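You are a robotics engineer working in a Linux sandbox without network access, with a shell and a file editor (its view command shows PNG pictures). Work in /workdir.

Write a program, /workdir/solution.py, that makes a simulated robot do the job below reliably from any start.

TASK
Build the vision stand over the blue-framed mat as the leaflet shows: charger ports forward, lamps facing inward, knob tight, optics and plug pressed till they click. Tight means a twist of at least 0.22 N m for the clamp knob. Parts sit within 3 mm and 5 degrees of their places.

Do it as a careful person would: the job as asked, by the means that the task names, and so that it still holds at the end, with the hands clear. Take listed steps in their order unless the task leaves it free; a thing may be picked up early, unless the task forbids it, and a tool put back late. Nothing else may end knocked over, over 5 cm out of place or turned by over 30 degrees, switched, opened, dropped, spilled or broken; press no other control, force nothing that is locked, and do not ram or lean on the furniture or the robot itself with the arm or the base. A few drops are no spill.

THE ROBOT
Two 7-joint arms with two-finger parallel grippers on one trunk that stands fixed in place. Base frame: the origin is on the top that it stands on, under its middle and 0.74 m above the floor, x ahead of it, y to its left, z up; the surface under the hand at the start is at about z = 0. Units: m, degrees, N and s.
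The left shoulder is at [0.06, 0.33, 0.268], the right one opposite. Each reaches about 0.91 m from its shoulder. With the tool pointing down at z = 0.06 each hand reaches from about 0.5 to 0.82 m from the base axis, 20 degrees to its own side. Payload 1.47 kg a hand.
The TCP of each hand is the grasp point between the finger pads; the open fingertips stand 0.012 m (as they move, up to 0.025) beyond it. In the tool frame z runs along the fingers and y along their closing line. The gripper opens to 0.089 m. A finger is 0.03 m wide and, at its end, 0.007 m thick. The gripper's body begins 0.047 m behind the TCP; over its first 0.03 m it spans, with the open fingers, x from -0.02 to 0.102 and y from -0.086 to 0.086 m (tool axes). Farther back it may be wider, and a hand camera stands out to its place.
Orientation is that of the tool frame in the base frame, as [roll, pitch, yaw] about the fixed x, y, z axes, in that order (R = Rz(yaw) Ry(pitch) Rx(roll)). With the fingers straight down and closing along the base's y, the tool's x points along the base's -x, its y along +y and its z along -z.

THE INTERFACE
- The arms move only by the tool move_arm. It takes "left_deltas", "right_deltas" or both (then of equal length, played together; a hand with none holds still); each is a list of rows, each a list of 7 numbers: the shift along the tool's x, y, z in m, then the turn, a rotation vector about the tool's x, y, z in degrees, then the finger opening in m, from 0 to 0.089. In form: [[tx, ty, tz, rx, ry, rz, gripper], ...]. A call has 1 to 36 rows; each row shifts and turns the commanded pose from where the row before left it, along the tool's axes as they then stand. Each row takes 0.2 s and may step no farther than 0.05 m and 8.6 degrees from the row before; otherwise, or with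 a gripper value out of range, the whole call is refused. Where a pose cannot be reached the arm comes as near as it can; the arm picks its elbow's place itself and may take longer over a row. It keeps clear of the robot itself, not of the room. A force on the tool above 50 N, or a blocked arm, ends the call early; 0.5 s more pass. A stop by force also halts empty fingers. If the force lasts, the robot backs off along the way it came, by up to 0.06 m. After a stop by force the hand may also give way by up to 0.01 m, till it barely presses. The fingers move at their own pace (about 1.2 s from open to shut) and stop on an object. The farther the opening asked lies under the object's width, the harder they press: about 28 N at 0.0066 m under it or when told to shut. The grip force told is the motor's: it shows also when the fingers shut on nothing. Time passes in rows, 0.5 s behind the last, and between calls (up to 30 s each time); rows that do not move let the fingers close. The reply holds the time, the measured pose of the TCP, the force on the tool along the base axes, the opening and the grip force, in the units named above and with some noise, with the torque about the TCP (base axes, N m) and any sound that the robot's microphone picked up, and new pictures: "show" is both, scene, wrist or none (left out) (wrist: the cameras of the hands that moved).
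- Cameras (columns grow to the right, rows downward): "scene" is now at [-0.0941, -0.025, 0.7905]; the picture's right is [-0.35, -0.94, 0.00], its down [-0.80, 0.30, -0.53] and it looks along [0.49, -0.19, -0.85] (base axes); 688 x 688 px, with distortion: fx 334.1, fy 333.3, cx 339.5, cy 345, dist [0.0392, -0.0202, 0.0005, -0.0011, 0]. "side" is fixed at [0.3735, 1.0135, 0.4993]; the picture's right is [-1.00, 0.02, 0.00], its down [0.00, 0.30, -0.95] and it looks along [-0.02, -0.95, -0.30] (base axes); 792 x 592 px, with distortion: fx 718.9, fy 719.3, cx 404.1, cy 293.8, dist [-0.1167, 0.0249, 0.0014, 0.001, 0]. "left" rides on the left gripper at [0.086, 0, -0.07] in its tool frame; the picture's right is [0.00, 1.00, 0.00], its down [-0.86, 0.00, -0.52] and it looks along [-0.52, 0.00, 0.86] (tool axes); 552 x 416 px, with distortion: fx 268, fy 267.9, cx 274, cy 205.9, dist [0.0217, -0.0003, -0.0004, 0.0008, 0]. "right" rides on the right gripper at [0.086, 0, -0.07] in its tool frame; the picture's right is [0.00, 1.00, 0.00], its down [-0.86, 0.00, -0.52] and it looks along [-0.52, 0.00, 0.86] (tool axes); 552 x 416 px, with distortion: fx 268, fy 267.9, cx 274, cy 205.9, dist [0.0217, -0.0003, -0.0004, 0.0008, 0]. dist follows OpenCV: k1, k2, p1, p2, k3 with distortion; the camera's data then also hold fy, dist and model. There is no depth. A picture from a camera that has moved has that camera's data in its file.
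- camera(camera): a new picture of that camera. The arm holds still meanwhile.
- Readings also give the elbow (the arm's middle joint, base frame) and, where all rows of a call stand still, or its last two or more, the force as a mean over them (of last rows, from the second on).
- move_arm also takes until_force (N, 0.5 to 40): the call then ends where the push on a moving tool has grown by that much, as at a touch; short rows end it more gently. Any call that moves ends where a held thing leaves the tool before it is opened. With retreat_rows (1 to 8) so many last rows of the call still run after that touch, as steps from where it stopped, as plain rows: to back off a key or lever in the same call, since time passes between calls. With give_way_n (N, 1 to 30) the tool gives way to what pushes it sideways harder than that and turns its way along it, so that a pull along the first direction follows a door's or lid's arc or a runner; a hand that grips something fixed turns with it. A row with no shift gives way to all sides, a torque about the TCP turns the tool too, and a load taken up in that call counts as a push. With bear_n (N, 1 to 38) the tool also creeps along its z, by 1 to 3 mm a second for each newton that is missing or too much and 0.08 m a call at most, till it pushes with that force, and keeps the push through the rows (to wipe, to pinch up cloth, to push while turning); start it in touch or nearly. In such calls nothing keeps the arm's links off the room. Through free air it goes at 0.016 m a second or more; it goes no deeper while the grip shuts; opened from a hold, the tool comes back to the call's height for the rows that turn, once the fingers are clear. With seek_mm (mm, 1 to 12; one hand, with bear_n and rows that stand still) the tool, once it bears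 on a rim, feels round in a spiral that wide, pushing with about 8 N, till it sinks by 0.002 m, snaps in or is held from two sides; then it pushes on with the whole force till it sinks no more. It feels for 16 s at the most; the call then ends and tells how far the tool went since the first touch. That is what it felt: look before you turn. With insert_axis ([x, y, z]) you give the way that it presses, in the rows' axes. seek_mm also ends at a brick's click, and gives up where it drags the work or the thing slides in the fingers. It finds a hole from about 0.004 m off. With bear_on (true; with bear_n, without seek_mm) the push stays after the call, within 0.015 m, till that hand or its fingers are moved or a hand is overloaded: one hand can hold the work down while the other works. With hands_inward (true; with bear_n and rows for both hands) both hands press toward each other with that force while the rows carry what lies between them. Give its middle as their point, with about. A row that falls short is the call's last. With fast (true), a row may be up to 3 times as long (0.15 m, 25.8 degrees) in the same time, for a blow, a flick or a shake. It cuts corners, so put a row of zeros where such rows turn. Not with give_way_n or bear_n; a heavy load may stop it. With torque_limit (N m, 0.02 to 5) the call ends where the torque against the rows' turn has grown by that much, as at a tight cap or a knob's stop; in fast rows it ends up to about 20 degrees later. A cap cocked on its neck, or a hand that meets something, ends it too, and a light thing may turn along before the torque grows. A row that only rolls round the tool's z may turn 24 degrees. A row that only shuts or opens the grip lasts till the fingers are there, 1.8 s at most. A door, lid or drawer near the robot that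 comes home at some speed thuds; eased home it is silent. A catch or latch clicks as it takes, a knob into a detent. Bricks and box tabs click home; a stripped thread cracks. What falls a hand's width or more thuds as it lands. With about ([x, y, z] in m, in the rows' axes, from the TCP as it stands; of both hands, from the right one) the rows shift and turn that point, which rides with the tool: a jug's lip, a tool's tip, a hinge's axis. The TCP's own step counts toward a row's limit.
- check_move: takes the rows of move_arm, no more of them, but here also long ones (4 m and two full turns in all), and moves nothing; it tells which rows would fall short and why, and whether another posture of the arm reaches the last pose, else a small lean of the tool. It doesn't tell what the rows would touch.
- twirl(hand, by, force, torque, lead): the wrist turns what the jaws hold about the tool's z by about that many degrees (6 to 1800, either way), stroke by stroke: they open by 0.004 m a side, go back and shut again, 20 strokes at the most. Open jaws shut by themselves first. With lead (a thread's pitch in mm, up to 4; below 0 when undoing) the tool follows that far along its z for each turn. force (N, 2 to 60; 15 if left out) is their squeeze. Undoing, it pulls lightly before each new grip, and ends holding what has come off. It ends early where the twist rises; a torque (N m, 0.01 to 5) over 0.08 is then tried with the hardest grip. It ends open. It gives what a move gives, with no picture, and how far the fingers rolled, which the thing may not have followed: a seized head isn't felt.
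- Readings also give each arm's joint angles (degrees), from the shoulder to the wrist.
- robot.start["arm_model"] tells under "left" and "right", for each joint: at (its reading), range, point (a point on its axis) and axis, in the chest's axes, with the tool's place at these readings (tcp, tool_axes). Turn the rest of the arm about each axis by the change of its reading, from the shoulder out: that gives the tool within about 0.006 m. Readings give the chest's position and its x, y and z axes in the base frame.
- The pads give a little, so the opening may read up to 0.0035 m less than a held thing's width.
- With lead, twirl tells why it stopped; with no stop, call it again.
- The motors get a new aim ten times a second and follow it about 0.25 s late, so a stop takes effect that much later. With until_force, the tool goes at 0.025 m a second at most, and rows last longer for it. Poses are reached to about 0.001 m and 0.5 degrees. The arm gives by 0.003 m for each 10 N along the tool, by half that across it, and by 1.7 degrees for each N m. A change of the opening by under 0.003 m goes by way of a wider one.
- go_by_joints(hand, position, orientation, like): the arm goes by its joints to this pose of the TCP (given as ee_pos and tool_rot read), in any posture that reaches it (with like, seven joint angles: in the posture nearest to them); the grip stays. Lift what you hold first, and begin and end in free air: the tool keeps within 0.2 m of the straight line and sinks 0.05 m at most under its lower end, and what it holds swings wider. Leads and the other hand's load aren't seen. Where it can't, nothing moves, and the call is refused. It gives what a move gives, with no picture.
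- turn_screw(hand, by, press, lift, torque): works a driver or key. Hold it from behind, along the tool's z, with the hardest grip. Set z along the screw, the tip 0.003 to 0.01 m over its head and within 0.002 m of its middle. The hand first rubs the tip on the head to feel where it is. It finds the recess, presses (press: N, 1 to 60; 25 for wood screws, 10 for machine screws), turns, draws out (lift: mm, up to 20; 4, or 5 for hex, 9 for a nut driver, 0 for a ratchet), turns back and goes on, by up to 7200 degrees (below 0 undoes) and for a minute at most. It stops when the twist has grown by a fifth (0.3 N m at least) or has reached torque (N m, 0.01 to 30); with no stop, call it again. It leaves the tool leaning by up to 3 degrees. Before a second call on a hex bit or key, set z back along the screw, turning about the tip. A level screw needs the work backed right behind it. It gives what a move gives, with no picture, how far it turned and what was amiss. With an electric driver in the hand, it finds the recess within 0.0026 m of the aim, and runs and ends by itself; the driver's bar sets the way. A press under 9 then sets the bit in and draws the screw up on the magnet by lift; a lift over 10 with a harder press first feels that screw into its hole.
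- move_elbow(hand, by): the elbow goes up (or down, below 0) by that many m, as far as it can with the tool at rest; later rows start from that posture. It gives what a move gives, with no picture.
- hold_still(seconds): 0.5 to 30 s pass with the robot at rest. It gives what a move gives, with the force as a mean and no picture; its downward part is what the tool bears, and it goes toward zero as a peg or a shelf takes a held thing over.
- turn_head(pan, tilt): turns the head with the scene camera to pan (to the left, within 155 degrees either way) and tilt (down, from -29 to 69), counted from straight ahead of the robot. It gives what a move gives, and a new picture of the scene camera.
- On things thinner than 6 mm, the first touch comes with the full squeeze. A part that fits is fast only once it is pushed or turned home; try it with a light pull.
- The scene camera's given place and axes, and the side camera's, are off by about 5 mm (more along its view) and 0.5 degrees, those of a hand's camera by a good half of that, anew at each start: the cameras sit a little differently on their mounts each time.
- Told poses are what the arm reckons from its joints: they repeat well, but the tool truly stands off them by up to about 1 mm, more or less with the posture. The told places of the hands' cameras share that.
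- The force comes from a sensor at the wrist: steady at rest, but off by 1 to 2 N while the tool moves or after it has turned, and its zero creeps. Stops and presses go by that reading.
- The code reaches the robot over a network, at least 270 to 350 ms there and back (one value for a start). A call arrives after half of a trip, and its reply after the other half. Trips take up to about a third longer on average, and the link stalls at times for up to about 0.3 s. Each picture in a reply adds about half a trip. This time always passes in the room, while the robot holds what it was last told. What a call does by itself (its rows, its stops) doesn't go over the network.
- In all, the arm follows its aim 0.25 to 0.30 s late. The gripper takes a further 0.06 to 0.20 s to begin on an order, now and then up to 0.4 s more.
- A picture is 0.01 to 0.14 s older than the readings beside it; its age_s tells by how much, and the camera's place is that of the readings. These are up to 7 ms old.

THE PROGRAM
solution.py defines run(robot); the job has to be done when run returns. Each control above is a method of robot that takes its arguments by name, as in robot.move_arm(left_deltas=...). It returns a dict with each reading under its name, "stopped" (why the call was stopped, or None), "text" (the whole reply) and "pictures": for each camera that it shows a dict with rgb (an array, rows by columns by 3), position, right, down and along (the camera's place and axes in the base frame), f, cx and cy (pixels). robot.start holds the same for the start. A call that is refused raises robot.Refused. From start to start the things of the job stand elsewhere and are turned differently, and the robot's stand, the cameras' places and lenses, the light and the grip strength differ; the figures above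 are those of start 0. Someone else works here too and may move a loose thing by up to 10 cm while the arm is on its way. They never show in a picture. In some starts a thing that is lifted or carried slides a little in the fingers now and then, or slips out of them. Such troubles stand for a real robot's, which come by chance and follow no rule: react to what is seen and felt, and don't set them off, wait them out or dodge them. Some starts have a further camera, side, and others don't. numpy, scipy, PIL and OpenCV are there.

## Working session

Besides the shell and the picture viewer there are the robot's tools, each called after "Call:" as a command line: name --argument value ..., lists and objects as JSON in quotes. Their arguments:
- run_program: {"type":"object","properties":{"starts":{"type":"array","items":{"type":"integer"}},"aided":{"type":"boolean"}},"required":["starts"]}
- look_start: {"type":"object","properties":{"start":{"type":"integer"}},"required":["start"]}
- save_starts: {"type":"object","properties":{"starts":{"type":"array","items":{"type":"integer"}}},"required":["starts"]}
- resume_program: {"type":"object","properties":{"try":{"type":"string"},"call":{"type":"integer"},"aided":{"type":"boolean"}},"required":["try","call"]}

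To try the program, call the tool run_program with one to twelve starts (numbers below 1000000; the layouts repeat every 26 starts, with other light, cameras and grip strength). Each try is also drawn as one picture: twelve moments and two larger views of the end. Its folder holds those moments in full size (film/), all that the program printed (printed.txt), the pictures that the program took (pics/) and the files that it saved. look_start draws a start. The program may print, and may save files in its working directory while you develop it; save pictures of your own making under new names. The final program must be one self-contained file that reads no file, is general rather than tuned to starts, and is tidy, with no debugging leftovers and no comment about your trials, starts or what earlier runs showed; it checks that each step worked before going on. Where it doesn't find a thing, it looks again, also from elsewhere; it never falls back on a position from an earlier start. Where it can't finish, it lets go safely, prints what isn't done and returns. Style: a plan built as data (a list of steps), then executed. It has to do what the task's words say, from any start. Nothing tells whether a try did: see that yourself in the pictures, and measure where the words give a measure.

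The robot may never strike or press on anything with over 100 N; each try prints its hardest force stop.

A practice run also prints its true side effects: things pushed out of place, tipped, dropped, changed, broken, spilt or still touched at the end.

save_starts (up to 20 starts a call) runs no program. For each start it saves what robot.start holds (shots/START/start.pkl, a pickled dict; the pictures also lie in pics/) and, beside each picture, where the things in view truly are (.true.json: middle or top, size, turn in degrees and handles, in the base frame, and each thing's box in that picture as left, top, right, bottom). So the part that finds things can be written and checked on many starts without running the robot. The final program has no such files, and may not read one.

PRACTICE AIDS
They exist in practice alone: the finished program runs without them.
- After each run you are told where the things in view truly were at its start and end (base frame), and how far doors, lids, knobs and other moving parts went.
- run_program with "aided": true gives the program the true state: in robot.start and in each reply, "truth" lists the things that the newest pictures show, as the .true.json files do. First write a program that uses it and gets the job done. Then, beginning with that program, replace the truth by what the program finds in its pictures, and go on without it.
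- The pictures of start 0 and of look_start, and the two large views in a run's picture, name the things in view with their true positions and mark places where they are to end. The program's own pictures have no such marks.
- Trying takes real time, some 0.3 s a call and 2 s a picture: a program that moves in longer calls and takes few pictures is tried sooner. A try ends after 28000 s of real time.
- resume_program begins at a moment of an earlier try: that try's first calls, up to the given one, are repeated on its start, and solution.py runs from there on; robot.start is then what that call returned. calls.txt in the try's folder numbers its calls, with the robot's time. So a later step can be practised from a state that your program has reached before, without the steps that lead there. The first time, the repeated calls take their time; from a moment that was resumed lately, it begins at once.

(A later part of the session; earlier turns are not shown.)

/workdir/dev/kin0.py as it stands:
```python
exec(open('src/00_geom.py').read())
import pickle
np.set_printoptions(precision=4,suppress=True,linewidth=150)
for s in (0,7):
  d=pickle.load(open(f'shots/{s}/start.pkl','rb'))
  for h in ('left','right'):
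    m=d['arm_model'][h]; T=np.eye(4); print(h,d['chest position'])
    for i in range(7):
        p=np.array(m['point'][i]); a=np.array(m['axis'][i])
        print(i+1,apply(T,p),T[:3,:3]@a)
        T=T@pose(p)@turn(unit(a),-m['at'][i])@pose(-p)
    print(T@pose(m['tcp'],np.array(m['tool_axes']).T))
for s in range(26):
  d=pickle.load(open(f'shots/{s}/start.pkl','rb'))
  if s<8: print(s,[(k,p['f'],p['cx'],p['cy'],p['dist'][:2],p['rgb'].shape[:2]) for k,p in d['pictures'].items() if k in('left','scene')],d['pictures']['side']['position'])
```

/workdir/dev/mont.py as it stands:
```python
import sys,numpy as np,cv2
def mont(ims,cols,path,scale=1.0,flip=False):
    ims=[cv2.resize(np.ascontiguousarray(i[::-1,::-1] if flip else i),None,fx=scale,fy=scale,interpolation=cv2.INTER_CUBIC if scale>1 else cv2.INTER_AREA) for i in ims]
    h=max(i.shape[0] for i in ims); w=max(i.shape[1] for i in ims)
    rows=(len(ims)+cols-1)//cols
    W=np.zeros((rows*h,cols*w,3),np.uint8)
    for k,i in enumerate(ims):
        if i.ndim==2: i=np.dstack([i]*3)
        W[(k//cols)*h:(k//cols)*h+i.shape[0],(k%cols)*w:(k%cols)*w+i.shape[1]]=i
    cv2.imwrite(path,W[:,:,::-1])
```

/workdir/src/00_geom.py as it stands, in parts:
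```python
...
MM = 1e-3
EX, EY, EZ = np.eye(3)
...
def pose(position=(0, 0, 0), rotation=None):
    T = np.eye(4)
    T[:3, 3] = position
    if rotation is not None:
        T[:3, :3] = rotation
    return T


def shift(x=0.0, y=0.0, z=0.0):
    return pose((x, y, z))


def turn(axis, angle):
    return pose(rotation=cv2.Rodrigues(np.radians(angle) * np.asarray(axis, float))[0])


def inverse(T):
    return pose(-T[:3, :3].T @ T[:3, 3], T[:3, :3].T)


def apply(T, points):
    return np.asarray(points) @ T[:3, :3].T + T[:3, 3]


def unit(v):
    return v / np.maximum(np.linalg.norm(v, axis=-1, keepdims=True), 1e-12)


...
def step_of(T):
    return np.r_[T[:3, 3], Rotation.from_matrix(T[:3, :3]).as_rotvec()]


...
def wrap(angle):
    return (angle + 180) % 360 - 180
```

```bash
cd /workdir; python3 dev/kin0.py | tail -8; cat > src/10_kin.py <<'E'
# ---------------------------------------------------------------- kinematics

def spin(axis, radians):
    """Rotation matrices about the y or z axis for an array of angles."""
    c, s = np.cos(radians), np.sin(radians)
    i, j = {'y': (2, 0), 'z': (0, 1)}[axis]
    R = np.zeros(np.shape(radians) + (3, 3))
    R[..., 3 - i - j, 3 - i - j] = 1
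    R[..., i, i], R[..., j, j], R[..., j, i], R[..., i, j] = c, c, s, -s
    return R


def transposed(R):
    return np.swapaxes(R, -1, -2)


class Chain:
    """One arm's joints, which turn about z, y, z, y, z, y, z when it stands straight up."""

    def __init__(self, model, chest):
        T, points, axes = np.eye(4), [], []
        for point, axis, at in zip(np.array(model['point']), np.array(model['axis']), model['at']):
            points.append(apply(T, point))
            axes.append(T[:3, :3] @ axis)
            T = T @ pose(point) @ turn(unit(axis), -at) @ pose(-point)
        self.shoulder = points[0] + chest
        self.upper = (points[3] - points[0]) * [1, 0, 1]
        self.fore = (points[5] - points[3]) * [1, 0, 1]
        self.hand = (apply(T, model['tcp']) - points[5]) * [1, 0, 1]
        self.tool = np.round(T[:3, :3] @ np.array(model['tool_axes']).T)
        self.sign = np.sign(np.sum(axes, axis=1))
        self.low, self.high = np.array(model['range']).T

    def frames(self, q):
        """Origins (n, 7, 3) and axes (n, 7, 3, 3) of the links; the last is the tool."""
        q = np.radians(np.atleast_2d(q) * self.sign)
        R, axes = np.eye(3), []
        for i, name in enumerate('zyzyzyz'):
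            R = R @ spin(name, q[:, i])
            axes.append(R)
        axes[6] = R @ self.tool
        shoulder = np.broadcast_to(self.shoulder, (len(q), 3))
        elbow = shoulder + axes[2] @ self.upper
        wrist = elbow + axes[3] @ self.fore
        tcp = wrist + axes[5] @ self.hand
        return np.stack([shoulder] * 3 + [elbow, wrist, wrist, tcp], 1), np.stack(axes, 1)

    def forward(self, q):
        origins, axes = self.frames(q)
        return pose(origins[0, 6], axes[0, 6])

    def postures(self, T, step=5.0, margin=1.0):
        """All joint angles (n, 7) that put the tool at T, sampled along the last joint."""
        q7 = np.radians(np.arange(-175 + step / 2, 175, step))
        R6 = T[:3, :3] @ self.tool.T @ spin('z', -q7)
        reach = T[:3, 3] - R6 @ self.hand - self.shoulder
        a, b = np.linalg.norm(self.upper), np.linalg.norm(self.fore)
        bend = (np.sum(reach ** 2, 1) - a * a - b * b) / (2 * a * b)
        q4 = (np.arccos(np.clip(bend, -1, 1)) + np.arctan2(*self.upper[::2])
              - np.arctan2(*self.fore[::2]))
        at4 = spin('y', -q4) @ self.upper + self.fore
        at6 = np.einsum('nji,nj->ni', R6, reach)
        sine = -at6[:, 1] / np.where(abs(at4[:, 0]) < 1e-9, 1e-9, at4[:, 0])
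        ok = np.flatnonzero((abs(bend) < 0.995) & (abs(sine) < 1))
        q5 = np.r_[np.arcsin(sine[ok]), np.pi - np.arcsin(sine[ok])]
        q4, q7, R6, at4, at6 = (v[np.r_[ok, ok]] for v in (q4, q7, R6, at4, at6))
        q6 = np.arctan2(at4[:, 0] * np.cos(q5), at4[:, 2]) - np.arctan2(at6[:, 0], at6[:, 2])
        R3 = R6 @ spin('y', -q6) @ spin('z', -q5) @ spin('y', -q4)
        q1 = np.arctan2(R3[:, 1, 2], R3[:, 0, 2])
        q2 = np.arccos(np.clip(R3[:, 2, 2], -1, 1))
        q3 = np.arctan2(R3[:, 2, 1], -R3[:, 2, 0])
        q = np.r_[np.c_[q1, q2, q3, q4, q5, q6, q7],
                  np.c_[q1 + np.pi, -q2, q3 + np.pi, q4, q5, q6, q7]]
        q = wrap(np.degrees(q)) * self.sign
        q[:, 3] %= 360
        return q[np.all((q > self.low + margin) & (q < self.high - margin), 1)]

    def follow(self, q, T):
        """The joints after the tool has gone to T with the least joint motion, or None."""
        q = np.array(q, float)
        for _ in range(40):
            origins, axes = self.frames(q)
            origins, axes = origins[0], axes[0]
            error = np.r_[T[:3, 3] - origins[6], 0.3 * cv2.Rodrigues(T[:3, :3] @ axes[6].T)[0][:, 0]]
            size = np.linalg.norm(error)
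            if size < 2e-4:
                return q
            about = axes[np.arange(7), :, [2, 1, 2, 1, 2, 1, 2]] * self.sign[:, None]
            J = np.c_[np.cross(about, origins[6] - origins), 0.3 * about].T
            error *= min(1, 0.03 / size)
            for _ in range(2):
                change = np.degrees(J.T @ np.linalg.solve(J @ J.T + 1e-5 * np.eye(6), error))
                blocked = (q + change < self.low + 0.5) | (q + change > self.high - 0.5)
                if not blocked.any():
                    break
                J[:, blocked] = 0
            q = np.clip(q + change, self.low + 0.5, self.high - 0.5)
        return None


E
cat > dev/e3.py <<'E'
np.set_printoptions(precision=2,suppress=True,linewidth=150)
DOWN=pose(rotation=np.diag([-1.,1,-1]))
def notes(o): return [l for l in o['text'].split('\n') if not l.startswith(('left_','right_','chest','head','clock'))]
def meas(o,h): return pose(o[h+'_ee_pos'],Rotation.from_euler('xyz',o[h+'_tool_rot'],degrees=True).as_matrix())
def run(robot):
    st=robot.start
    C={h:Chain(st['arm_model'][h],st['chest position']) for h in('left','right')}
    def gj(h,q):
        T=C[h].forward(q)
        try:
            o=robot.go_by_joints(hand=h,position=T[:3,3].tolist(),orientation=Rotation.from_matrix(T[:3,:3]).as_euler('xyz',degrees=True).tolist(),like=[float(x) for x in q])
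        except robot.Refused as e:
            print('REF',np.array(q),e); return
        print('GJ',np.array(q),np.array(o[h+'_joint angles'])-q,step_of(inverse(T)@meas(o,h))*1000,o['clock'],notes(o)); return o
    def cm(o,h,T):
        s=step_of(inverse(meas(o,h))@T)
        r=robot.check_move(**{h+'_deltas':[[*s[:3].tolist(),*np.degrees(s[3:]).tolist(),0.05]]})
        return r
    o=gj('left',[0,-20,0,120,0,80,170])
    o=gj('right',[0,-20,0,120,0,80,0])
    o=gj('right',[0,-20,0,120,0,80,170])
    o=gj('right',[0,-20,0,120,0,80,-170])
    T=C['right'].forward([0,-20,0,120,0,80,0]); Q=C['right'].postures(T); print(len(Q))
    o=gj('right',Q[np.argmin(abs(Q-[60,-30,-50,120,0,80,0]).sum(1))])
    o=gj('right',[-90,-20,0,120,0,80,0])
    o=gj('right',[-40,-20,0,150,0,50,0])
    for r,t in ((0.2,0),(0.16,0),(0.14,0),(0.12,0),(0.10,0),(0.12,15),(0.10,15),(0.10,30),(0.09,30)):
        T=shift(0.06,-0.33,0)@turn(EZ,-40)@shift(r,0,0.035)@turn(EY,t)@DOWN@turn(EZ,180)
        c=cm(o,'right',T); print(r,t,len(C['right'].postures(T)),c if r==0.2 else c['text'])
E
cat src/00_geom.py src/10_kin.py dev/e3.py > solution.py
```

```text
0 [('scene', 334.1, 339.5, 345.0, array([ 0.0392, -0.0202]), (688, 688)), ('left', 268.0, 274.0, 205.9, array([ 0.0217, -0.0003]), (416, 552))] [0.3735 1.0135 0.4993]
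1 [('scene', 312.6, 339.5, 345.0, array([ 0.0392, -0.0202]), (688, 688)), ('left', 268.0, 274.0, 205.9, array([ 0.0217, -0.0003]), (416, 552))] [0.4547 0.7617 0.4223]
2 [('scene', 300.0, 339.5, 345.0, array([ 0.0392, -0.0202]), (688, 688)), ('left', 268.0, 274.0, 205.9, array([ 0.0217, -0.0003]), (416, 552))] [-0.2658 -1.4661  0.5977]
3 [('scene', 299.8, 339.5, 345.0, array([ 0.0392, -0.0202]), (688, 688)), ('left', 268.0, 274.0, 205.9, array([ 0.0217, -0.0003]), (416, 552))] [0.2208 0.781  0.3735]
4 [('scene', 361.7, 339.5, 345.0, array([ 0.0392, -0.0202]), (688, 688)), ('left', 268.0, 274.0, 205.9, array([ 0.0217, -0.0003]), (416, 552))] [ 0.3323 -1.4312  0.5514]
5 [('scene', 322.7, 339.5, 345.0, array([ 0.0392, -0.0202]), (688, 688)), ('left', 268.0, 274.0, 205.9, array([ 0.0217, -0.0003]), (416, 552))] [ 0.1467 -0.975   0.4135]
6 [('scene', 303.0, 339.5, 345.0, array([ 0.0392, -0.0202]), (688, 688)), ('left', 268.0, 274.0, 205.9, array([ 0.0217, -0.0003]), (416, 552))] [0.5475 0.9641 0.4604]
7 [('scene', 299.4, 339.5, 345.0, array([ 0.0392, -0.0202]), (688, 688)), ('left', 268.0, 274.0, 205.9, array([ 0.0217, -0.0003]), (416, 552))] [0.3117 0.7024 0.5515]
```

Call:
run_program --starts '[3]'

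```text
start 3: the program ran to its end; ended at 37 s after 16 calls; force stops 0; side effects: none; picture: runs/005_start3/film.png
truly, at the start (base frame, m): corner peg middle [0.203, -0.02, 0.015], turned 42.0 degrees; corner peg middle [0.255, 0.075, 0.015], turned -43.0 degrees; corner peg middle [0.139, 0.11, 0.015], turned -18.0 degrees; corner peg middle [0.513, 0.002, 0.015], turned 42.0 degrees; side lamp middle [0.48, 0.189, 0.032], turned -17.0 degrees; side lamp middle [0.206, 0.185, 0.032], turned 131.0 degrees; part nest middle [0.141, -0.171, 0.008], turned -40.0 degrees; demo charger middle [0.275, -0.293, 0.015], turned 53.0 degrees; column middle [0.504, -0.322, 0.085], turned 111.0 degrees; camera arm middle [0.444, -0.23, 0.01], turned -90.0 degrees; clamp collar middle [0.376, 0.204, 0.005], turned 33.0 degrees; clamp knob middle [0.492, 0.088, 0.011], turned -93.0 degrees; ring light middle [0.024, -0.226, 0.014], turned 158.0 degrees; lens middle [0.581, -0.313, 0.021], turned 35.0 degrees; camera middle [0.128, -0.049, 0.019], turned 12.0 degrees; radio plug middle [0.227, -0.147, 0.018], turned 63.0 degrees
truly, at the end (base frame, m): corner peg middle [0.203, -0.02, 0.015], turned 42.0 degrees; corner peg middle [0.255, 0.075, 0.015], turned -43.0 degrees; corner peg middle [0.139, 0.11, 0.015], turned -18.0 degrees; corner peg middle [0.513, 0.002, 0.015], turned 42.0 degrees; side lamp middle [0.48, 0.189, 0.032], turned -17.0 degrees; side lamp middle [0.206, 0.185, 0.032], turned 131.0 degrees; part nest middle [0.141, -0.171, 0.008], turned -40.0 degrees; demo charger middle [0.275, -0.293, 0.015], turned 53.0 degrees; column middle [0.504, -0.322, 0.085], turned 111.0 degrees; camera arm middle [0.444, -0.23, 0.01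], turned -90.0 degrees; clamp collar middle [0.376, 0.204, 0.005], turned 33.0 degrees; clamp knob middle [0.492, 0.088, 0.011], turned -93.0 degrees; ring light middle [0.024, -0.226, 0.014], turned 158.0 degrees; lens middle [0.581, -0.313, 0.021], turned 35.0 degrees; camera middle [0.128, -0.049, 0.019], turned 12.0 degrees; radio plug middle [0.227, -0.147, 0.018], turned 63.0 degrees
GJ [  0 -20   0 120   0  80 170] [-3.7  0.   3.   0.   1.2  0.  -1.1] [ 0.18 -0.34  0.35  1.75  0.    1.75] 7.1 []
GJ [  0 -20   0 120   0  80   0] [-1.3 -0.1  1.1  0.1  0.3 -0.1 -0.2] [ 0.06  0.1   0.04 -1.75  1.74  1.75] 10.9 []
GJ [  0 -20   0 120   0  80 170] [-1.5  0.   1.2  0.   0.4  0.  -0.3] [0.14 0.02 0.14 0.   0.   0.  ] 15.3 []
GJ [   0  -20    0  120    0   80 -170] [-0.1  0.   0.1  0.1  0.1 -0.1 -0.1] [ 0.15  0.07  0.44 -1.75  0.   -0.  ] 23.0 []
92
GJ [ 52.62 -28.53 -40.93 119.27 -18.36  83.41  17.5 ] [-3.52  1.23  2.43  0.23  1.46 -0.61 -1.5 ] [-0.54 -0.1   0.14 -1.75  0.   -1.75] 27.6 []
GJ [-90 -20   0 120   0  80   0] [ 3.2  0.  -2.6  0.  -1.   0.   0.9] [-0.04  0.6   0.24 -1.75 -0.    1.75] 31.4 []
GJ [-40 -20   0 150   0  50   0] [ 0.9  0.1 -1.   0.  -0.4 -0.2  0.4] [ 0.6   0.18  0.4  -0.    1.75  1.75] 33.5 []
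0.2 0 78 {'stopped': None, 'text': 'every row is in reach', 'every row is in reach': '', 'pictures': {}}
0.16 0 67 right hand would fall short: row 1 (row 1: joint 4 at its end (1 is at the shoulder); short by 0.021 m and 0.0 degrees; another posture of the arm reaches the last pose)
0.14 0 70 right hand would fall short: row 1 (row 1: joint 2, 4 at its end (1 is at the shoulder); short by 0.033 m and 0.0 degrees; another posture of the arm reaches the last pose)
0.12 0 66 right hand would fall short: row 1 (row 1: joint 4 at its end (1 is at the shoulder); short by 0.056 m and 0.0 degrees; no clear posture reaches the last pose from here; it does with the tool turned by [-1.0, 15.0, 0.0] degrees about the base axes)
0.1 0 50 right hand would fall short: row 1 (row 1: joint 2, 4 at its end (1 is at the shoulder); short by 0.069 m and 0.0 degrees; no clear posture reaches the last pose from here; it does with the tool turned by [-3.0, 30.0, 0.0] degrees about the base axes)
0.12 15 79 every row is in reach
0.1 15 72 right hand would fall short: row 1 (row 1: joint 4 at its end (1 is at the shoulder); short by 0.009 m and 0.0 degrees; no clear posture reaches the last pose from here; it does with the tool turned by [-1.0, 15.0, 3.0] degrees about the base axes)
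0.1 30 112 every row is in reach
0.09 30 112 every row is in reach
```

```bash
cd /workdir; head -c 2600 runs/005_start3/printed.txt
```

```text
GJ [  0 -20   0 120   0  80 170] [-3.7  0.   3.   0.   1.2  0.  -1.1] [ 0.18 -0.34  0.35  1.75  0.    1.75] 7.1 []
GJ [  0 -20   0 120   0  80   0] [-1.3 -0.1  1.1  0.1  0.3 -0.1 -0.2] [ 0.06  0.1   0.04 -1.75  1.74  1.75] 10.9 []
GJ [  0 -20   0 120   0  80 170] [-1.5  0.   1.2  0.   0.4  0.  -0.3] [0.14 0.02 0.14 0.   0.   0.  ] 15.3 []
GJ [   0  -20    0  120    0   80 -170] [-0.1  0.   0.1  0.1  0.1 -0.1 -0.1] [ 0.15  0.07  0.44 -1.75  0.   -0.  ] 23.0 []
92
GJ [ 52.62 -28.53 -40.93 119.27 -18.36  83.41  17.5 ] [-3.52  1.23  2.43  0.23  1.46 -0.61 -1.5 ] [-0.54 -0.1   0.14 -1.75  0.   -1.75] 27.6 []
GJ [-90 -20   0 120   0  80   0] [ 3.2  0.  -2.6  0.  -1.   0.   0.9] [-0.04  0.6   0.24 -1.75 -0.    1.75] 31.4 []
GJ [-40 -20   0 150   0  50   0] [ 0.9  0.1 -1.   0.  -0.4 -0.2  0.4] [ 0.6   0.18  0.4  -0.    1.75  1.75] 33.5 []
0.2 0 78 {'stopped': None, 'text': 'every row is in reach', 'every row is in reach': '', 'pictures': {}}
0.16 0 67 right hand would fall short: row 1 (row 1: joint 4 at its end (1 is at the shoulder); short by 0.021 m and 0.0 degrees; another posture of the arm reaches the last pose)
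0.14 0 70 right hand would fall short: row 1 (row 1: joint 2, 4 at its end (1 is at the shoulder); short by 0.033 m and 0.0 degrees; another posture of the arm reaches the last pose)
0.12 0 66 right hand would fall short: row 1 (row 1: joint 4 at its end (1 is at the shoulder); short by 0.056 m and 0.0 degrees; no clear posture reaches the last pose from here; it does with the tool turned by [-1.0, 15.0, 0.0] degrees about the base axes)
0.1 0 50 right hand would fall short: row 1 (row 1: joint 2, 4 at its end (1 is at the shoulder); short by 0.069 m and 0.0 degrees; no clear posture reaches the last pose from here; it does with the tool turned by [-3.0, 30.0, 0.0] degrees about the base axes)
0.12 15 79 every row is in reach
0.1 15 72 right hand would fall short: row 1 (row 1: joint 4 at its end (1 is at the shoulder); short by 0.009 m and 0.0 degrees; no clear posture reaches the last pose from here; it does with the tool turned by [-1.0, 15.0, 3.0] degrees about the base axes)
0.1 30 112 every row is in reach
0.09 30 112 every row is in reach
```

```bash
cd /workdir; cat > dev/x0.py <<'E'
import pickle
np.set_printoptions(precision=2,suppress=True,linewidth=150)
DOWN=pose(rotation=np.diag([-1.,1,-1]))
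def notes(o): return [l for l in o['text'].split('\n') if not l.startswith(('left_','right_','chest','head','clock','left joints allow','right joints allow'))]
def meas(o,h): return pose(o[h+'_ee_pos'],Rotation.from_euler('xyz',o[h+'_tool_rot'],degrees=True).as_matrix())
class X:
    def __init__(s,robot):
        s.r=robot; s.o=st=robot.start; s.P=[]
        s.C={h:Chain(st['arm_model'][h],st['chest position']) for h in('left','right')}
    def gj(s,h,q):
        T=s.C[h].forward(q)
        try:
            s.o=o=s.r.go_by_joints(hand=h,position=T[:3,3].tolist(),orientation=Rotation.from_matrix(T[:3,:3]).as_euler('xyz',degrees=True).tolist(),like=[float(x) for x in q])
        except s.r.Refused as e:
            print('REF',np.array(q),e); return
        print('GJ',np.array(q),np.array(o[h+'_joint angles'])-q,o['clock'],notes(o)); return o
    def gT(s,h,T,like=None):
        Q=s.C[h].postures(T,margin=5); q=s.o[h+'_joint angles'] if like is None else like
        return s.gj(h,Q[np.argmin(((Q-q)**2).sum(1))])
    def cm(s,h,T,g=0.05):
        d=step_of(inverse(meas(s.o,h))@T)
        return s.r.check_move(**{h+'_deltas':[[*d[:3].tolist(),*np.degrees(d[3:]).tolist(),g]]})['text']
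    def grip(s,h,g):
        s.o=s.r.move_arm(**{h+'_deltas':[[0,0,0,0,0,0,g]]})
    def pic(s,c):
        o=s.r.camera(camera=c); p=o['pictures'][c]; p['o']={k:v for k,v in s.o.items() if k!='pictures'}; p['cam']=c; s.P.append(p); pickle.dump(s.P,open('p.pkl','wb')); return o
E
cat > dev/e4.py <<'E'
def run(robot):
    x=X(robot)
    x.gj('left',[-30,-20,0,120,0,80,0])
    x.gj('right',[-10,0,0,110,0,70,0]); o=x.pic('side'); print([k for k in o])
    x.gj('right',[-77,0,0,110,0,70,0]); x.pic('side')
    x.gj('right',[-167,0,0,110,0,70,90]); x.pic('side')
    x.gj('right',[-77,0,0,110,0,70,0]);
    x.gj('right',[-77,-10,90,110,0,70,0]);x.pic('side')
    x.gj('right',[-77,-75,90,110,0,70,0]);x.pic('side')
    x.gj('right',[-77,-10,90,110,0,70,0]);
    x.gj('right',[13,0,0,110,0,70,0]);
    x.gj('right',[13,70,-90,90,0,90,0]);x.pic('side')
E
cat src/00_geom.py src/10_kin.py dev/x0.py dev/e4.py > solution.py
```

```text
(no output)
```

Call:
run_program --starts '[4]'

```text
start 4: the program ran to its end; ended at 37 s after 16 calls; force stops 0; side effects: none; picture: runs/006_start4/film.png
truly, at the start (base frame, m): corner peg middle [0.213, -0.196, 0.015], turned 137.0 degrees; corner peg middle [0.219, 0.067, 0.008], turned -178.0 degrees; corner peg middle [0.47, 0.034, 0.015], turned -61.0 degrees; corner peg middle [0.427, 0.047, 0.015], turned -142.0 degrees; side lamp middle [0.135, -0.109, 0.032], turned -158.0 degrees; side lamp middle [0.495, -0.05, 0.032], turned 19.0 degrees; part nest middle [0.204, -0.38, 0.008], turned -124.0 degrees; demo charger middle [0.057, -0.463, 0.015], turned 124.0 degrees; column middle [0.319, -0.403, 0.085], turned -26.0 degrees; camera arm middle [0.432, -0.445, 0.01], turned -16.0 degrees; clamp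 collar middle [0.499, -0.245, 0.005], turned 12.0 degrees; clamp knob middle [0.265, 0.057, 0.011], turned -158.0 degrees; ring light middle [0.185, -0.255, 0.014], turned -177.0 degrees; lens middle [0.613, -0.481, 0.021], turned 122.0 degrees; camera middle [0.212, -0.116, 0.019], turned 76.0 degrees; radio plug middle [0.193, 0.139, 0.018], turned -5.0 degrees
truly, at the end (base frame, m): corner peg middle [0.213, -0.196, 0.015], turned 137.0 degrees; corner peg middle [0.219, 0.067, 0.008], turned -178.0 degrees; corner peg middle [0.47, 0.034, 0.015], turned -61.0 degrees; corner peg middle [0.427, 0.047, 0.015], turned -142.0 degrees; side lamp middle [0.135, -0.109, 0.032], turned -158.0 degrees; side lamp middle [0.495, -0.05, 0.032], turned 19.0 degrees; part nest middle [0.204, -0.38, 0.008], turned -124.0 degrees; demo charger middle [0.057, -0.463, 0.015], turned 124.0 degrees; column middle [0.319, -0.403, 0.085], turned -26.0 degrees; camera arm middle [0.432, -0.445, 0.01], turned -16.0 degrees; clamp collar middle [0.499, -0.245, 0.005], turned 12.0 degrees; clamp knob middle [0.265, 0.057, 0.011], turned -158.0 degrees; ring light middle [0.185, -0.255, 0.014], turned -177.0 degrees; lens middle [0.613, -0.481, 0.021], turned 122.0 degrees; camera middle [0.212, -0.116, 0.019], turned 76.0 degrees; radio plug middle [0.193, 0.139, 0.018], turned -5.0 degrees
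GJ [-30 -20   0 120   0  80   0] [ 0.8 -0.1 -0.8  0.   0.   0.   0.1] 3.6 []
GJ [-10   0   0 110   0  70   0] [-11.8   0.   11.8   0.    0.2   0.   -0.4] 7.8 []
['stopped', 'text', 'taken', 'pictures']
GJ [-77   0   0 110   0  70   0] [ 24.1   0.  -23.9   0.   -0.1  -0.1   0.1] 11.3 []
GJ [-167    0    0  110    0   70   90] [ 72.1  -0.7 -71.8   0.3  -0.6  -0.1   0.6] 15.2 []
GJ [-77   0   0 110   0  70   0] [ 29.6  -0.1 -29.6   0.1  -0.2  -0.1   0. ] 19.5 []
GJ [-77 -10  90 110   0  70   0] [ 0.4  0.5 -0.1  0.1 -0.6 -0.2  0.3] 23.9 []
GJ [-77 -75  90 110   0  70   0] [ 0.   0.8  0.3  0.  -0.6  0.   0.5] 26.9 []
GJ [-77 -10  90 110   0  70   0] [-0.2 -0.1  0.1  0.   0.2  0.  -0.4] 30.0 []
GJ [ 13   0   0 110   0  70   0] [-14.9  -0.1  15.    0.2  -0.2  -0.3   0.1] 32.9 []
GJ [ 13  70 -90  90   0  90   0] [-0.2 -2.1  1.6 -0.2 -2.   0.1  1.6] 36.1 []
```

```bash
cd /workdir; python3 -c "
import sys; sys.path.insert(0,'dev')
from mont import *; import pickle
P=pickle.load(open('runs/006_start4/p.pkl','rb'))
print(P[0]['f'],P[0]['along'])
mont([p['rgb'] for p in P],3,'pics/a.png',0.8)"
```

```text
718.9 [-0.0167  0.9431 -0.332 ]
```

View /workdir/pics/a.png

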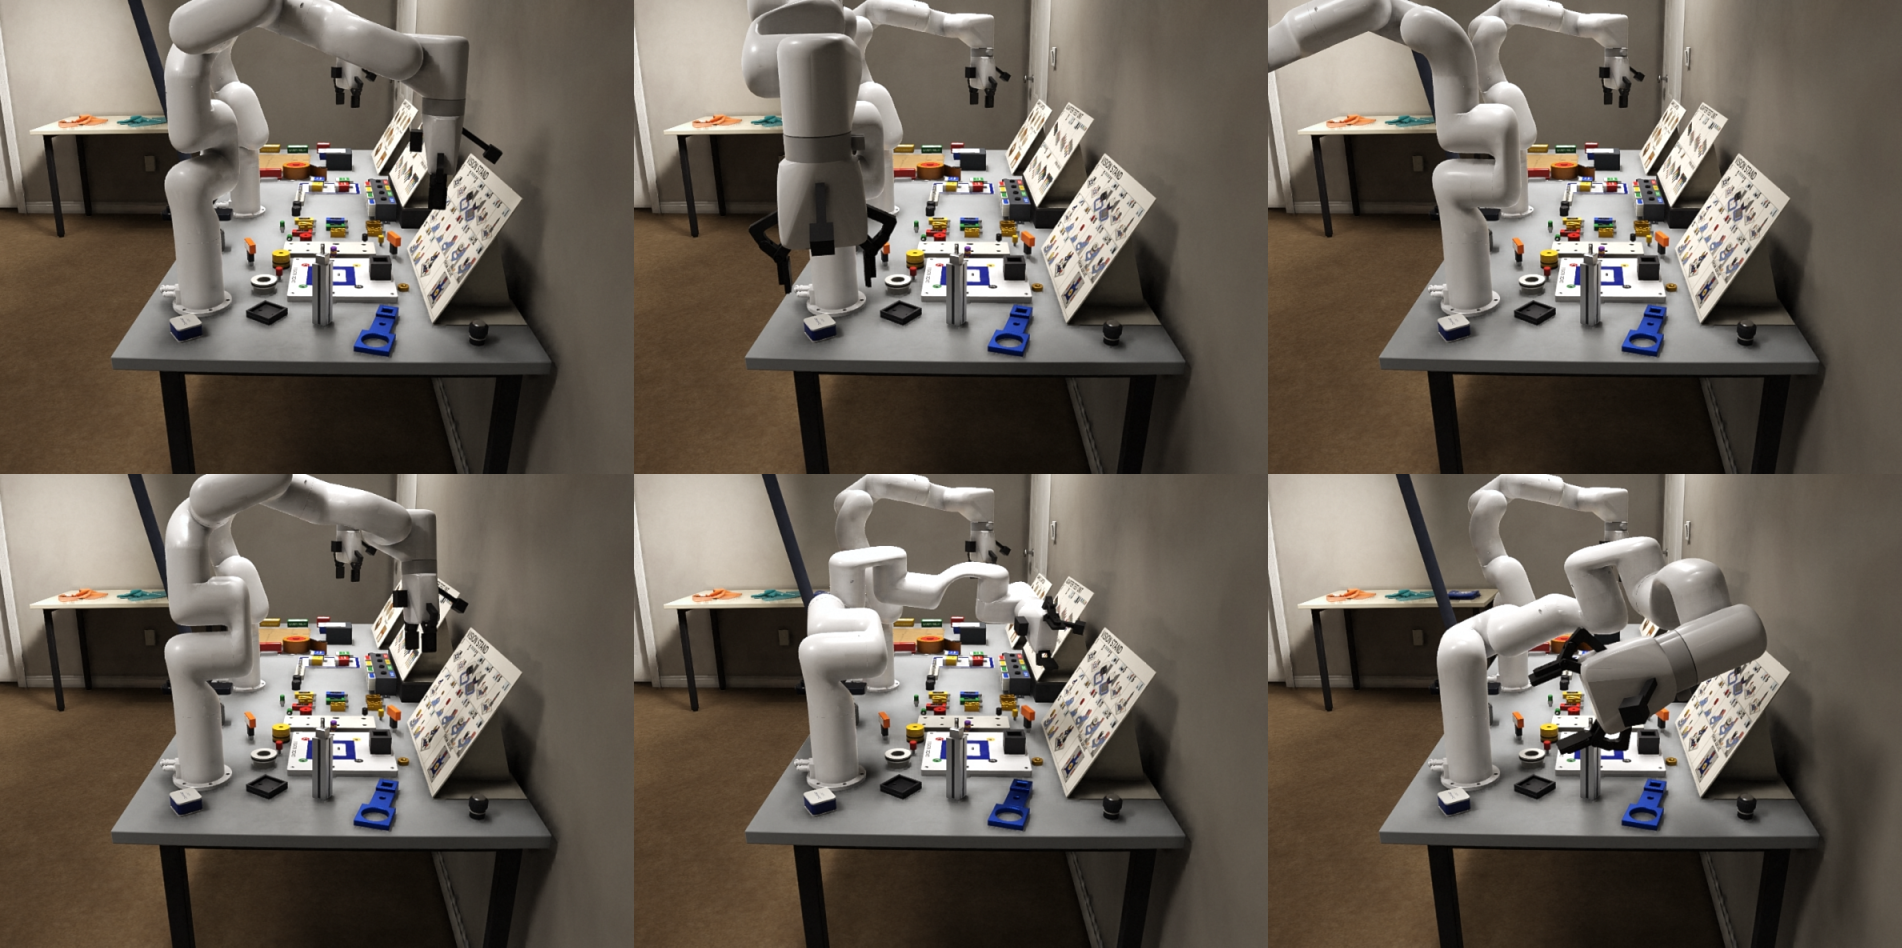

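```bash
cd /workdir; cat > dev/pic0.py <<'E'
class Pic:
    def __init__(s,p,T=None):
        s.rgb=p['rgb']; s.f=np.array([p['f'],p['fy']]); s.c=np.array([p['cx'],p['cy']]); s.dist=np.array(p['dist'],float)
        s.T=pose(p['position'],Rotation.from_matrix(np.array([p['right'],p['down'],p['along']]).T).as_matrix()) if T is None else T
    def project(s,P,T=None):
        c=apply(inverse(s.T if T is None else T),P); x=c[...,0]/c[...,2]; y=c[...,1]/c[...,2]; r=x*x+y*y; k1,k2,p1,p2,k3=s.dist
        g=1+r*(k1+r*(k2+r*k3))
        return np.stack([x*g+2*p1*x*y+p2*(r+2*x*x),y*g+p1*(r+2*y*y)+2*p2*x*y],-1)*s.f+s.c, c[...,2]
    def ortho(s,T,xr,yr,res,grid=10,gam=1.0):
        xs=np.arange(xr[0],xr[1],res); ys=np.arange(yr[1],yr[0],-res)
        Xg,Yg=np.meshgrid(xs,ys); uv,_=s.project(apply(T,np.stack([Xg,Yg,0*Xg],-1)*MM)); uv=uv.astype(np.float32)
        im=cv2.remap(s.rgb,uv[...,0],uv[...,1],cv2.INTER_CUBIC)
        im=(255*(im/255.)**gam).astype(np.uint8)
        if grid:
            ov=im.copy()
            for x in np.arange(np.ceil(xr[0]/grid)*grid,xr[1],grid):
                u=int(round((x-xr[0])/res)); cv2.line(ov,(u,0),(u,9999),(0,255,255),1)
            for y in np.arange(np.ceil(yr[0]/grid)*grid,yr[1],grid):
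                v=int(round((yr[1]-y)/res)); cv2.line(ov,(0,v),(9999,v),(0,255,255),1)
            im=cv2.addWeighted(im,0.75,ov,0.25,0)
            for x in np.arange(np.ceil(xr[0]/grid)*grid,xr[1],grid): cv2.putText(im,'%g'%x,(int((x-xr[0])/res)+1,10),0,0.35,(255,255,0))
            for y in np.arange(np.ceil(yr[0]/grid)*grid,yr[1],grid): cv2.putText(im,'%g'%y,(0,int((yr[1]-y)/res)-1),0,0.35,(255,255,0))
        return im
E
cat > dev/e5.py <<'E'
def run(robot):
    x=X(robot)
    S=Pic(robot.start['pictures']['side']).T
    for yaw,gs in ((90,[0.089,0.03]),(0,[0.03]),(-90,[0.0])):
        T=S@shift(0,0.075,0.27)@turn(EX,-90)@turn(EZ,yaw)
        x.gT('left',T,[-60,-30,0,120,0,80,0])
        for g in gs: x.grip('left',g); x.pic('side'); x.pic('left'); print(x.o['left_gripper_width'])
E
cat src/00_geom.py src/10_kin.py dev/x0.py dev/pic0.py dev/e5.py > solution.py
```

```text
(no output)
```

Call:
run_program --starts '[3]'

```text
start 3: the program ran to its end; ended at 22 s after 15 calls; force stops 0; side effects: none; picture: runs/007_start3/film.png
truly, at the start (base frame, m): corner peg middle [0.203, -0.02, 0.015], turned 42.0 degrees; corner peg middle [0.255, 0.075, 0.015], turned -43.0 degrees; corner peg middle [0.139, 0.11, 0.015], turned -18.0 degrees; corner peg middle [0.513, 0.002, 0.015], turned 42.0 degrees; side lamp middle [0.48, 0.189, 0.032], turned -17.0 degrees; side lamp middle [0.206, 0.185, 0.032], turned 131.0 degrees; part nest middle [0.141, -0.171, 0.008], turned -40.0 degrees; demo charger middle [0.275, -0.293, 0.015], turned 53.0 degrees; column middle [0.504, -0.322, 0.085], turned 111.0 degrees; camera arm middle [0.444, -0.23, 0.01], turned -90.0 degrees; clamp collar middle [0.376, 0.204, 0.005], turned 33.0 degrees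; clamp knob middle [0.492, 0.088, 0.011], turned -93.0 degrees; ring light middle [0.024, -0.226, 0.014], turned 158.0 degrees; lens middle [0.581, -0.313, 0.021], turned 35.0 degrees; camera middle [0.128, -0.049, 0.019], turned 12.0 degrees; radio plug middle [0.227, -0.147, 0.018], turned 63.0 degrees
truly, at the end (base frame, m): corner peg middle [0.203, -0.02, 0.015], turned 42.0 degrees; corner peg middle [0.255, 0.075, 0.015], turned -43.0 degrees; corner peg middle [0.139, 0.11, 0.015], turned -18.0 degrees; corner peg middle [0.513, 0.002, 0.015], turned 42.0 degrees; side lamp middle [0.48, 0.189, 0.032], turned -17.0 degrees; side lamp middle [0.206, 0.185, 0.032], turned 131.0 degrees; part nest middle [0.141, -0.171, 0.008], turned -40.0 degrees; demo charger middle [0.275, -0.293, 0.015], turned 53.0 degrees; column middle [0.504, -0.322, 0.085], turned 111.0 degrees; camera arm middle [0.444, -0.23, 0.01], turned -90.0 degrees; clamp collar middle [0.376, 0.204, 0.005], turned 33.0 degrees; clamp knob middle [0.492, 0.088, 0.011], turned -93.0 degrees; ring light middle [0.024, -0.226, 0.014], turned 158.0 degrees; lens middle [0.581, -0.313, 0.021], turned 35.0 degrees; camera middle [0.128, -0.049, 0.019], turned 12.0 degrees; radio plug middle [0.227, -0.147, 0.018], turned 63.0 degrees
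GJ [-68.03 -52.18  25.22 158.52   9.39  59.69  42.5 ] [ 1.63  0.58 -1.32  0.08 -1.59 -0.19  1.4 ] 4.6 []
0.0889
0.03
GJ [-91.04 -65.01  42.54 156.8   32.02  67.87 112.5 ] [ 1.94  1.01 -1.04  0.4  -1.62 -1.17  1.6 ] 12.1 []
0.03
GJ [ -25.69  -47.83  -11.36  157.51  -25.25   64.26 -107.5 ] [ 1.49 -0.27 -1.14  0.09 -1.05  0.34  1.  ] 19.5 []
0.0
```

```bash
cd /workdir; cat > dev/h0.py <<'E'
for f in ('src/00_geom.py','src/10_kin.py','dev/x0.py','dev/pic0.py','dev/mont.py'): exec(open('/workdir/'+f).read())
E
python3 - <<'E'
exec(open('dev/h0.py').read())
P=pickle.load(open('runs/007_start3/p.pkl','rb'))
ims=[]
for i in (0,2,4):
    p=P[i]; T=meas(p['o'],'left')
    A=pose(rotation=np.array([EY,-EZ,-EX]).T) if i!=4 else pose((0,0.015,0),np.array([EX,-EZ,EY]).T)
    ims.append(Pic(p).ortho(T@A,(-95,95) if i!=4 else (-70,120),(-35,190),0.3,10,0.6))
mont(ims,3,'pics/a.png')
E
```

```text
(no output)
```

View /workdir/pics/a.png

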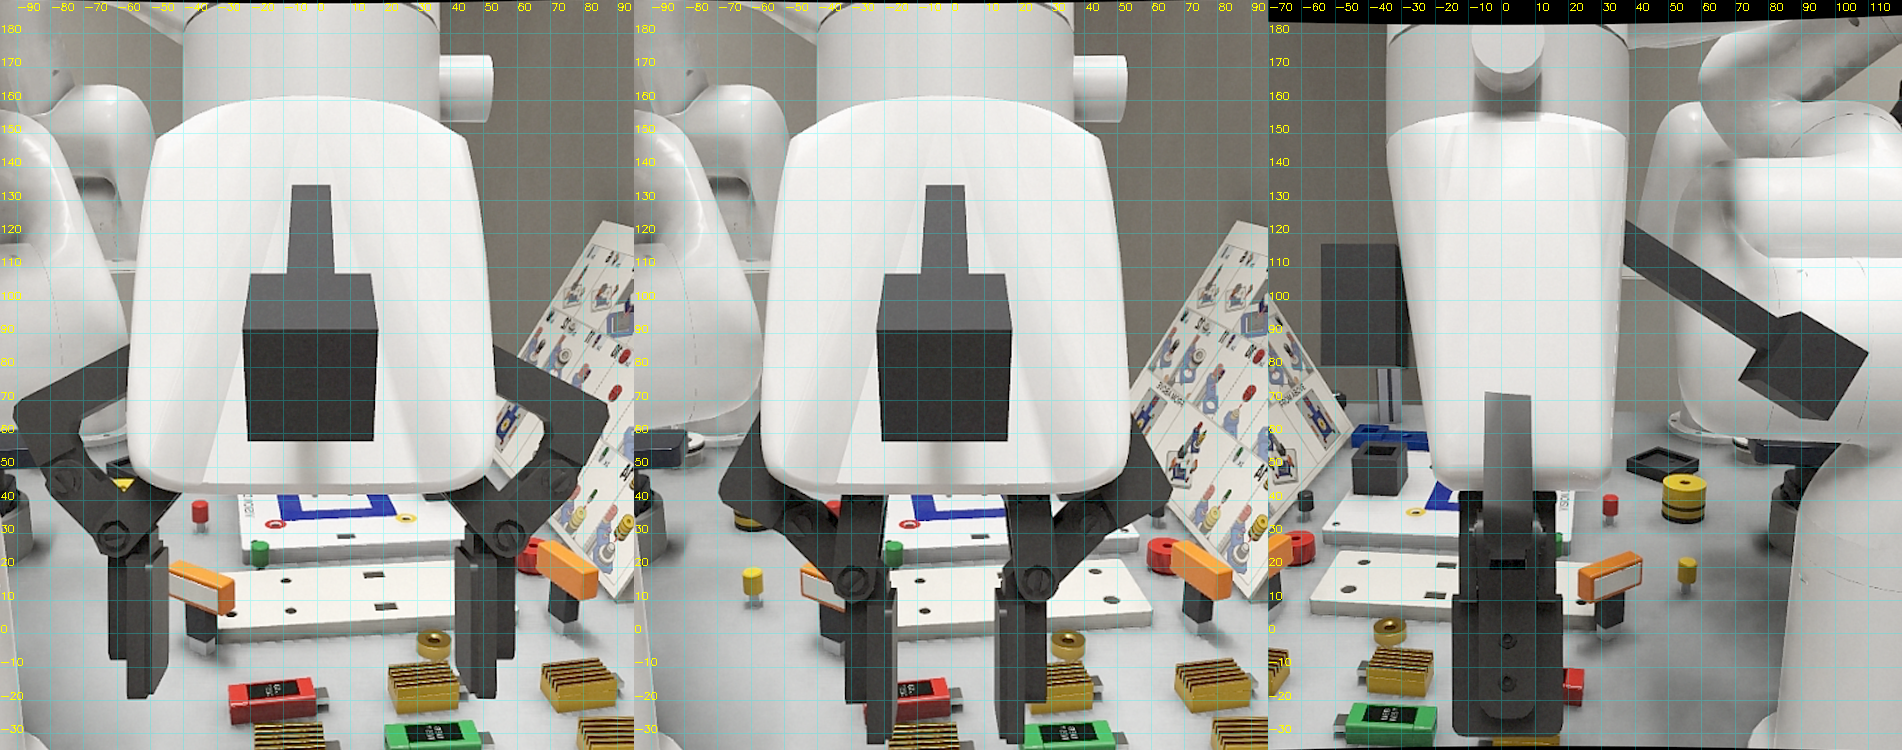

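```bash
cd /workdir; cat > dev/t_sph.py <<'E'
exec(open('dev/h0.py').read())
LIMBS=[(0,(0,0,-90),(0,0,0),46),(0,(0,0,0),(0,65,0),46),(1,(0,68,0),(0,68,105),44),(1,(0,68,105),(0,0,105),44),(1,(0,0,105),(0,0,215),44),
(2,(0,0,215),(52,0,293),43),(2,(52,0,293),(52,-62,293),42),(3,(0,-66,0),(-78,-66,60),40),(3,(-78,-66,60),(-78,0,60),40),(3,(-78,0,60),(-78,0,185),40),
(4,(0,0,-157),(0,-45,-85),30),(4,(0,-45,-85),(0,-40,0),33),(5,(0,-30,0),(0,0,0),38),(5,(0,0,0),(-76,0,0),38),(5,(-76,0,-15),(-76,0,90),39)]
P=pickle.load(open('runs/006_start4/p.pkl','rb')); st=pickle.load(open('shots/4/start.pkl','rb'))
C=Chain(st['arm_model']['right'],st['chest position'])
ims=[]
for i in (0,3,4,5):
    p=P[i]; pc=Pic(p); im=p['rgb'].copy(); O,A=C.frames(p['o']['right_joint angles']); m=np.zeros(im.shape[:2],np.uint8)
    for k,a,b,r in LIMBS:
        pts=O[0,k]+np.linspace(a,b,6)*MM@A[0,k].T; uv,z=pc.project(pts)
        for u,zz in zip(uv,z): cv2.circle(m,tuple(np.round(u).astype(int).tolist()),int(round(r*MM/zz*pc.f[0])),1,-1)
    for a,b,r in (((-20,-25,0),(-20,-25,100),35),((-40,-25,130),(-150,-25,700),25)):
        uv,z=pc.project(np.linspace(a,b,16)*MM)
        for u,zz in zip(uv,z): cv2.circle(m,tuple(np.round(u).astype(int).tolist()),int(round(r*MM/zz*pc.f[0])),1,-1)
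    cv2.drawContours(im,cv2.findContours(m,cv2.RETR_LIST,1)[0],-1,(255,0,0),1)
    ims.append(im[:400,150:650])
P=pickle.load(open('runs/004_start3/p.pkl','rb'))
ims+= [P[14]['rgb'][::-1,::-1],P[15]['rgb'][::-1,::-1]]
mont(ims,3,'pics/a.png')
E
python3 dev/t_sph.py
```

```text
(no output)
```

View /workdir/pics/a.png

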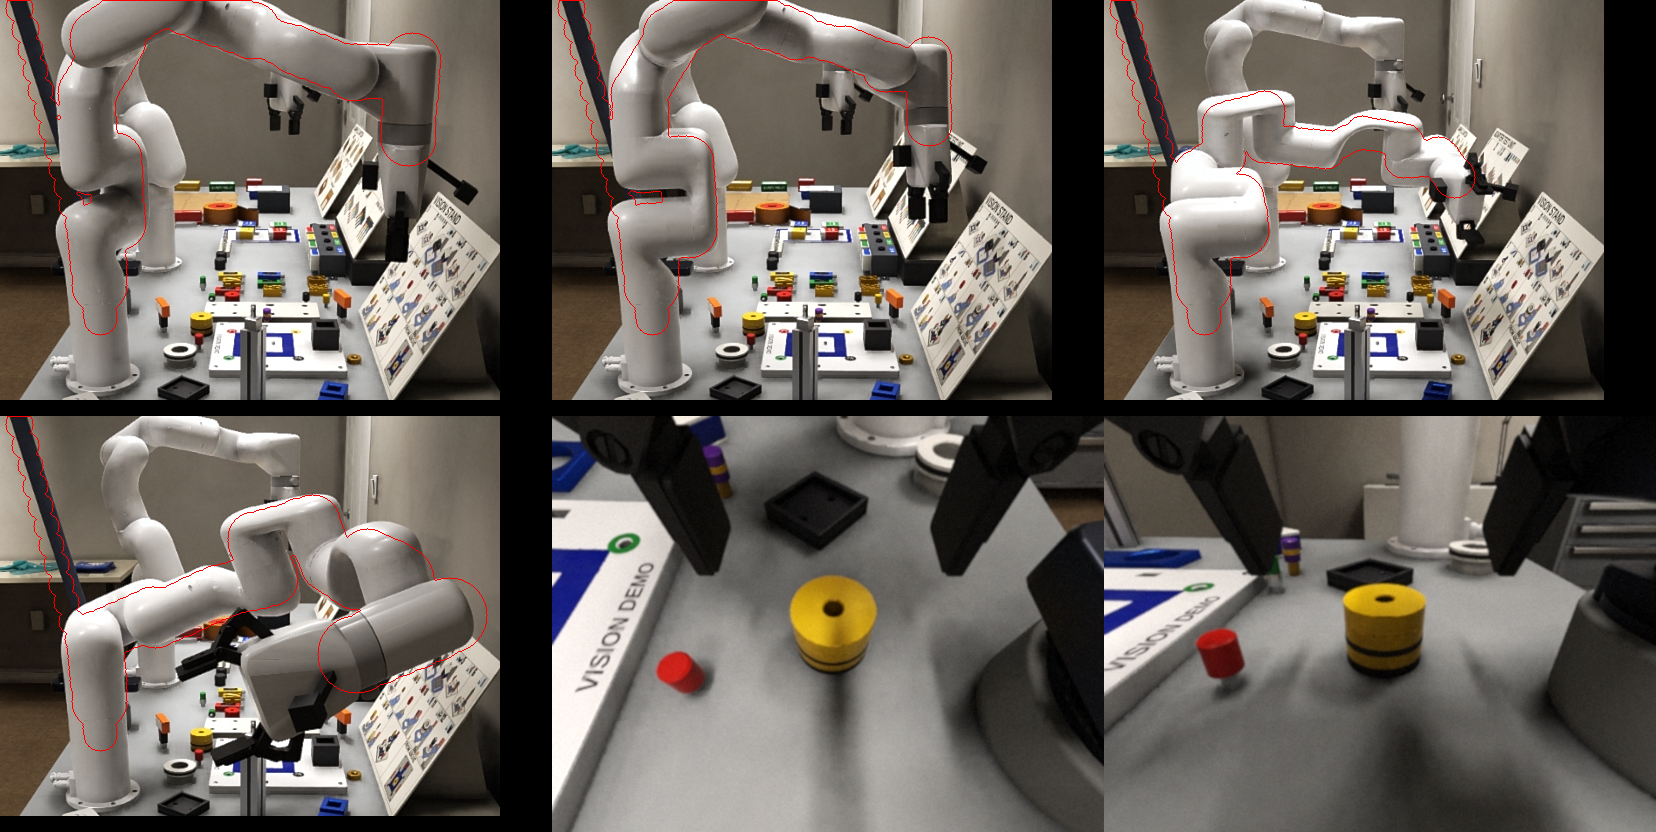

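```bash
cd /workdir; cat > dev/e6.py <<'E'
import re
def run(robot):
    x=X(robot)
    MOUNT=pose((0.086,0,-0.07),np.array([[0,1,0],[-0.8557,0,-0.5174],[-0.5174,0,0.8557]]).T)
    def probe(h,Ts,d,g,label):
        cur=meas(x.o,h); rows=[]
        for T in Ts:
            s=step_of(inverse(cur)@T); rows.append([*s[:3].tolist(),*np.degrees(s[3:]).tolist(),g]); cur=T
        n=len(rows); dd=cur[:3,:3].T@np.array(d)*0.003
        rows+=[[*dd.tolist(),0,0,0,g]]*(36-n)
        t=robot.check_move(**{h+'_deltas':rows})['text']
        print(label,'n',n,t[t.find('row'):][:170])
    x.gj('right',[-90,-20,0,120,0,80,0])
    x.gj('left',[0,-20,0,120,0,80,0])
    B=shift(0.06,0.33,0)
    x.gT('left',B@shift(0.2,0,0.12)@turn(EY,30)@DOWN@turn(EZ,180),[0,20,0,160,0,30,0])
    for g in (0.06,):
      x.grip('left',g)
      for az,z,t,roll in ((0,0.04,30,180),(0,0.04,45,180),(0,0.07,45,180),(0,0.1,45,180),(0,0.04,20,180),(0,0.04,25,180),(0,0.06,30,90),(0,0.06,45,90),(60,0.04,45,180),(100,0.04,45,180)):
        probe('left',[B@turn(EZ,az/2)@shift(0.2,0,0.1)@turn(EY,t)@DOWN@turn(EZ,roll),B@turn(EZ,az)@shift(0.16,0,z)@turn(EY,t)@DOWN@turn(EZ,roll)],turn(EZ,az)[:3,0]*-1,g,(az,z,t,roll))
    x.gT('left',shift(0.2,-0.025,0.22)@DOWN@turn(EZ,180),[70,0,0,120,0,60,-70])
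    for z in (0.04,0.08,0.12,0.16,0.25):
        probe('left',[shift(0.16,-0.025,z)@DOWN@turn(EZ,180)] if z<0.2 else [shift(0.1,-0.025,z)@DOWN@turn(EZ,180)],-EX,0.06,('postx',z))
    x.gT('left',shift(0.2,0.1,0.22)@DOWN@turn(EZ,-90),[70,0,0,120,0,60,-150])
    for xx,z in ((0.03,0.04),(0.07,0.04),(0.03,0.12)):
        probe('left',[shift(xx,0.11,0.22)@DOWN@turn(EZ,-100),shift(xx,0.11,z)@DOWN@turn(EZ,-100)],-EY,0.06,('posty',xx,z))
    x.grip('left',0.089)
    x.gT('left',shift(0.1,0.05,0.22)@turn(EZ,-100)@turn(EY,-25)@DOWN,[70,0,0,120,0,60,0]); x.pic('left')
    x.gT('left',shift(0.25,-0.025,0.2)@turn(EZ,180)@turn(EY,-40)@DOWN,[50,20,0,100,0,60,-70]); x.pic('left')
    x.gj('left',[0,-20,0,120,0,80,0]); x.pic('side')
    x.o=robot.turn_head(pan=0,tilt=69); x.pic('scene')
E
cat src/00_geom.py src/10_kin.py dev/x0.py dev/pic0.py dev/e6.py > solution.py
```

```text
(no output)
```

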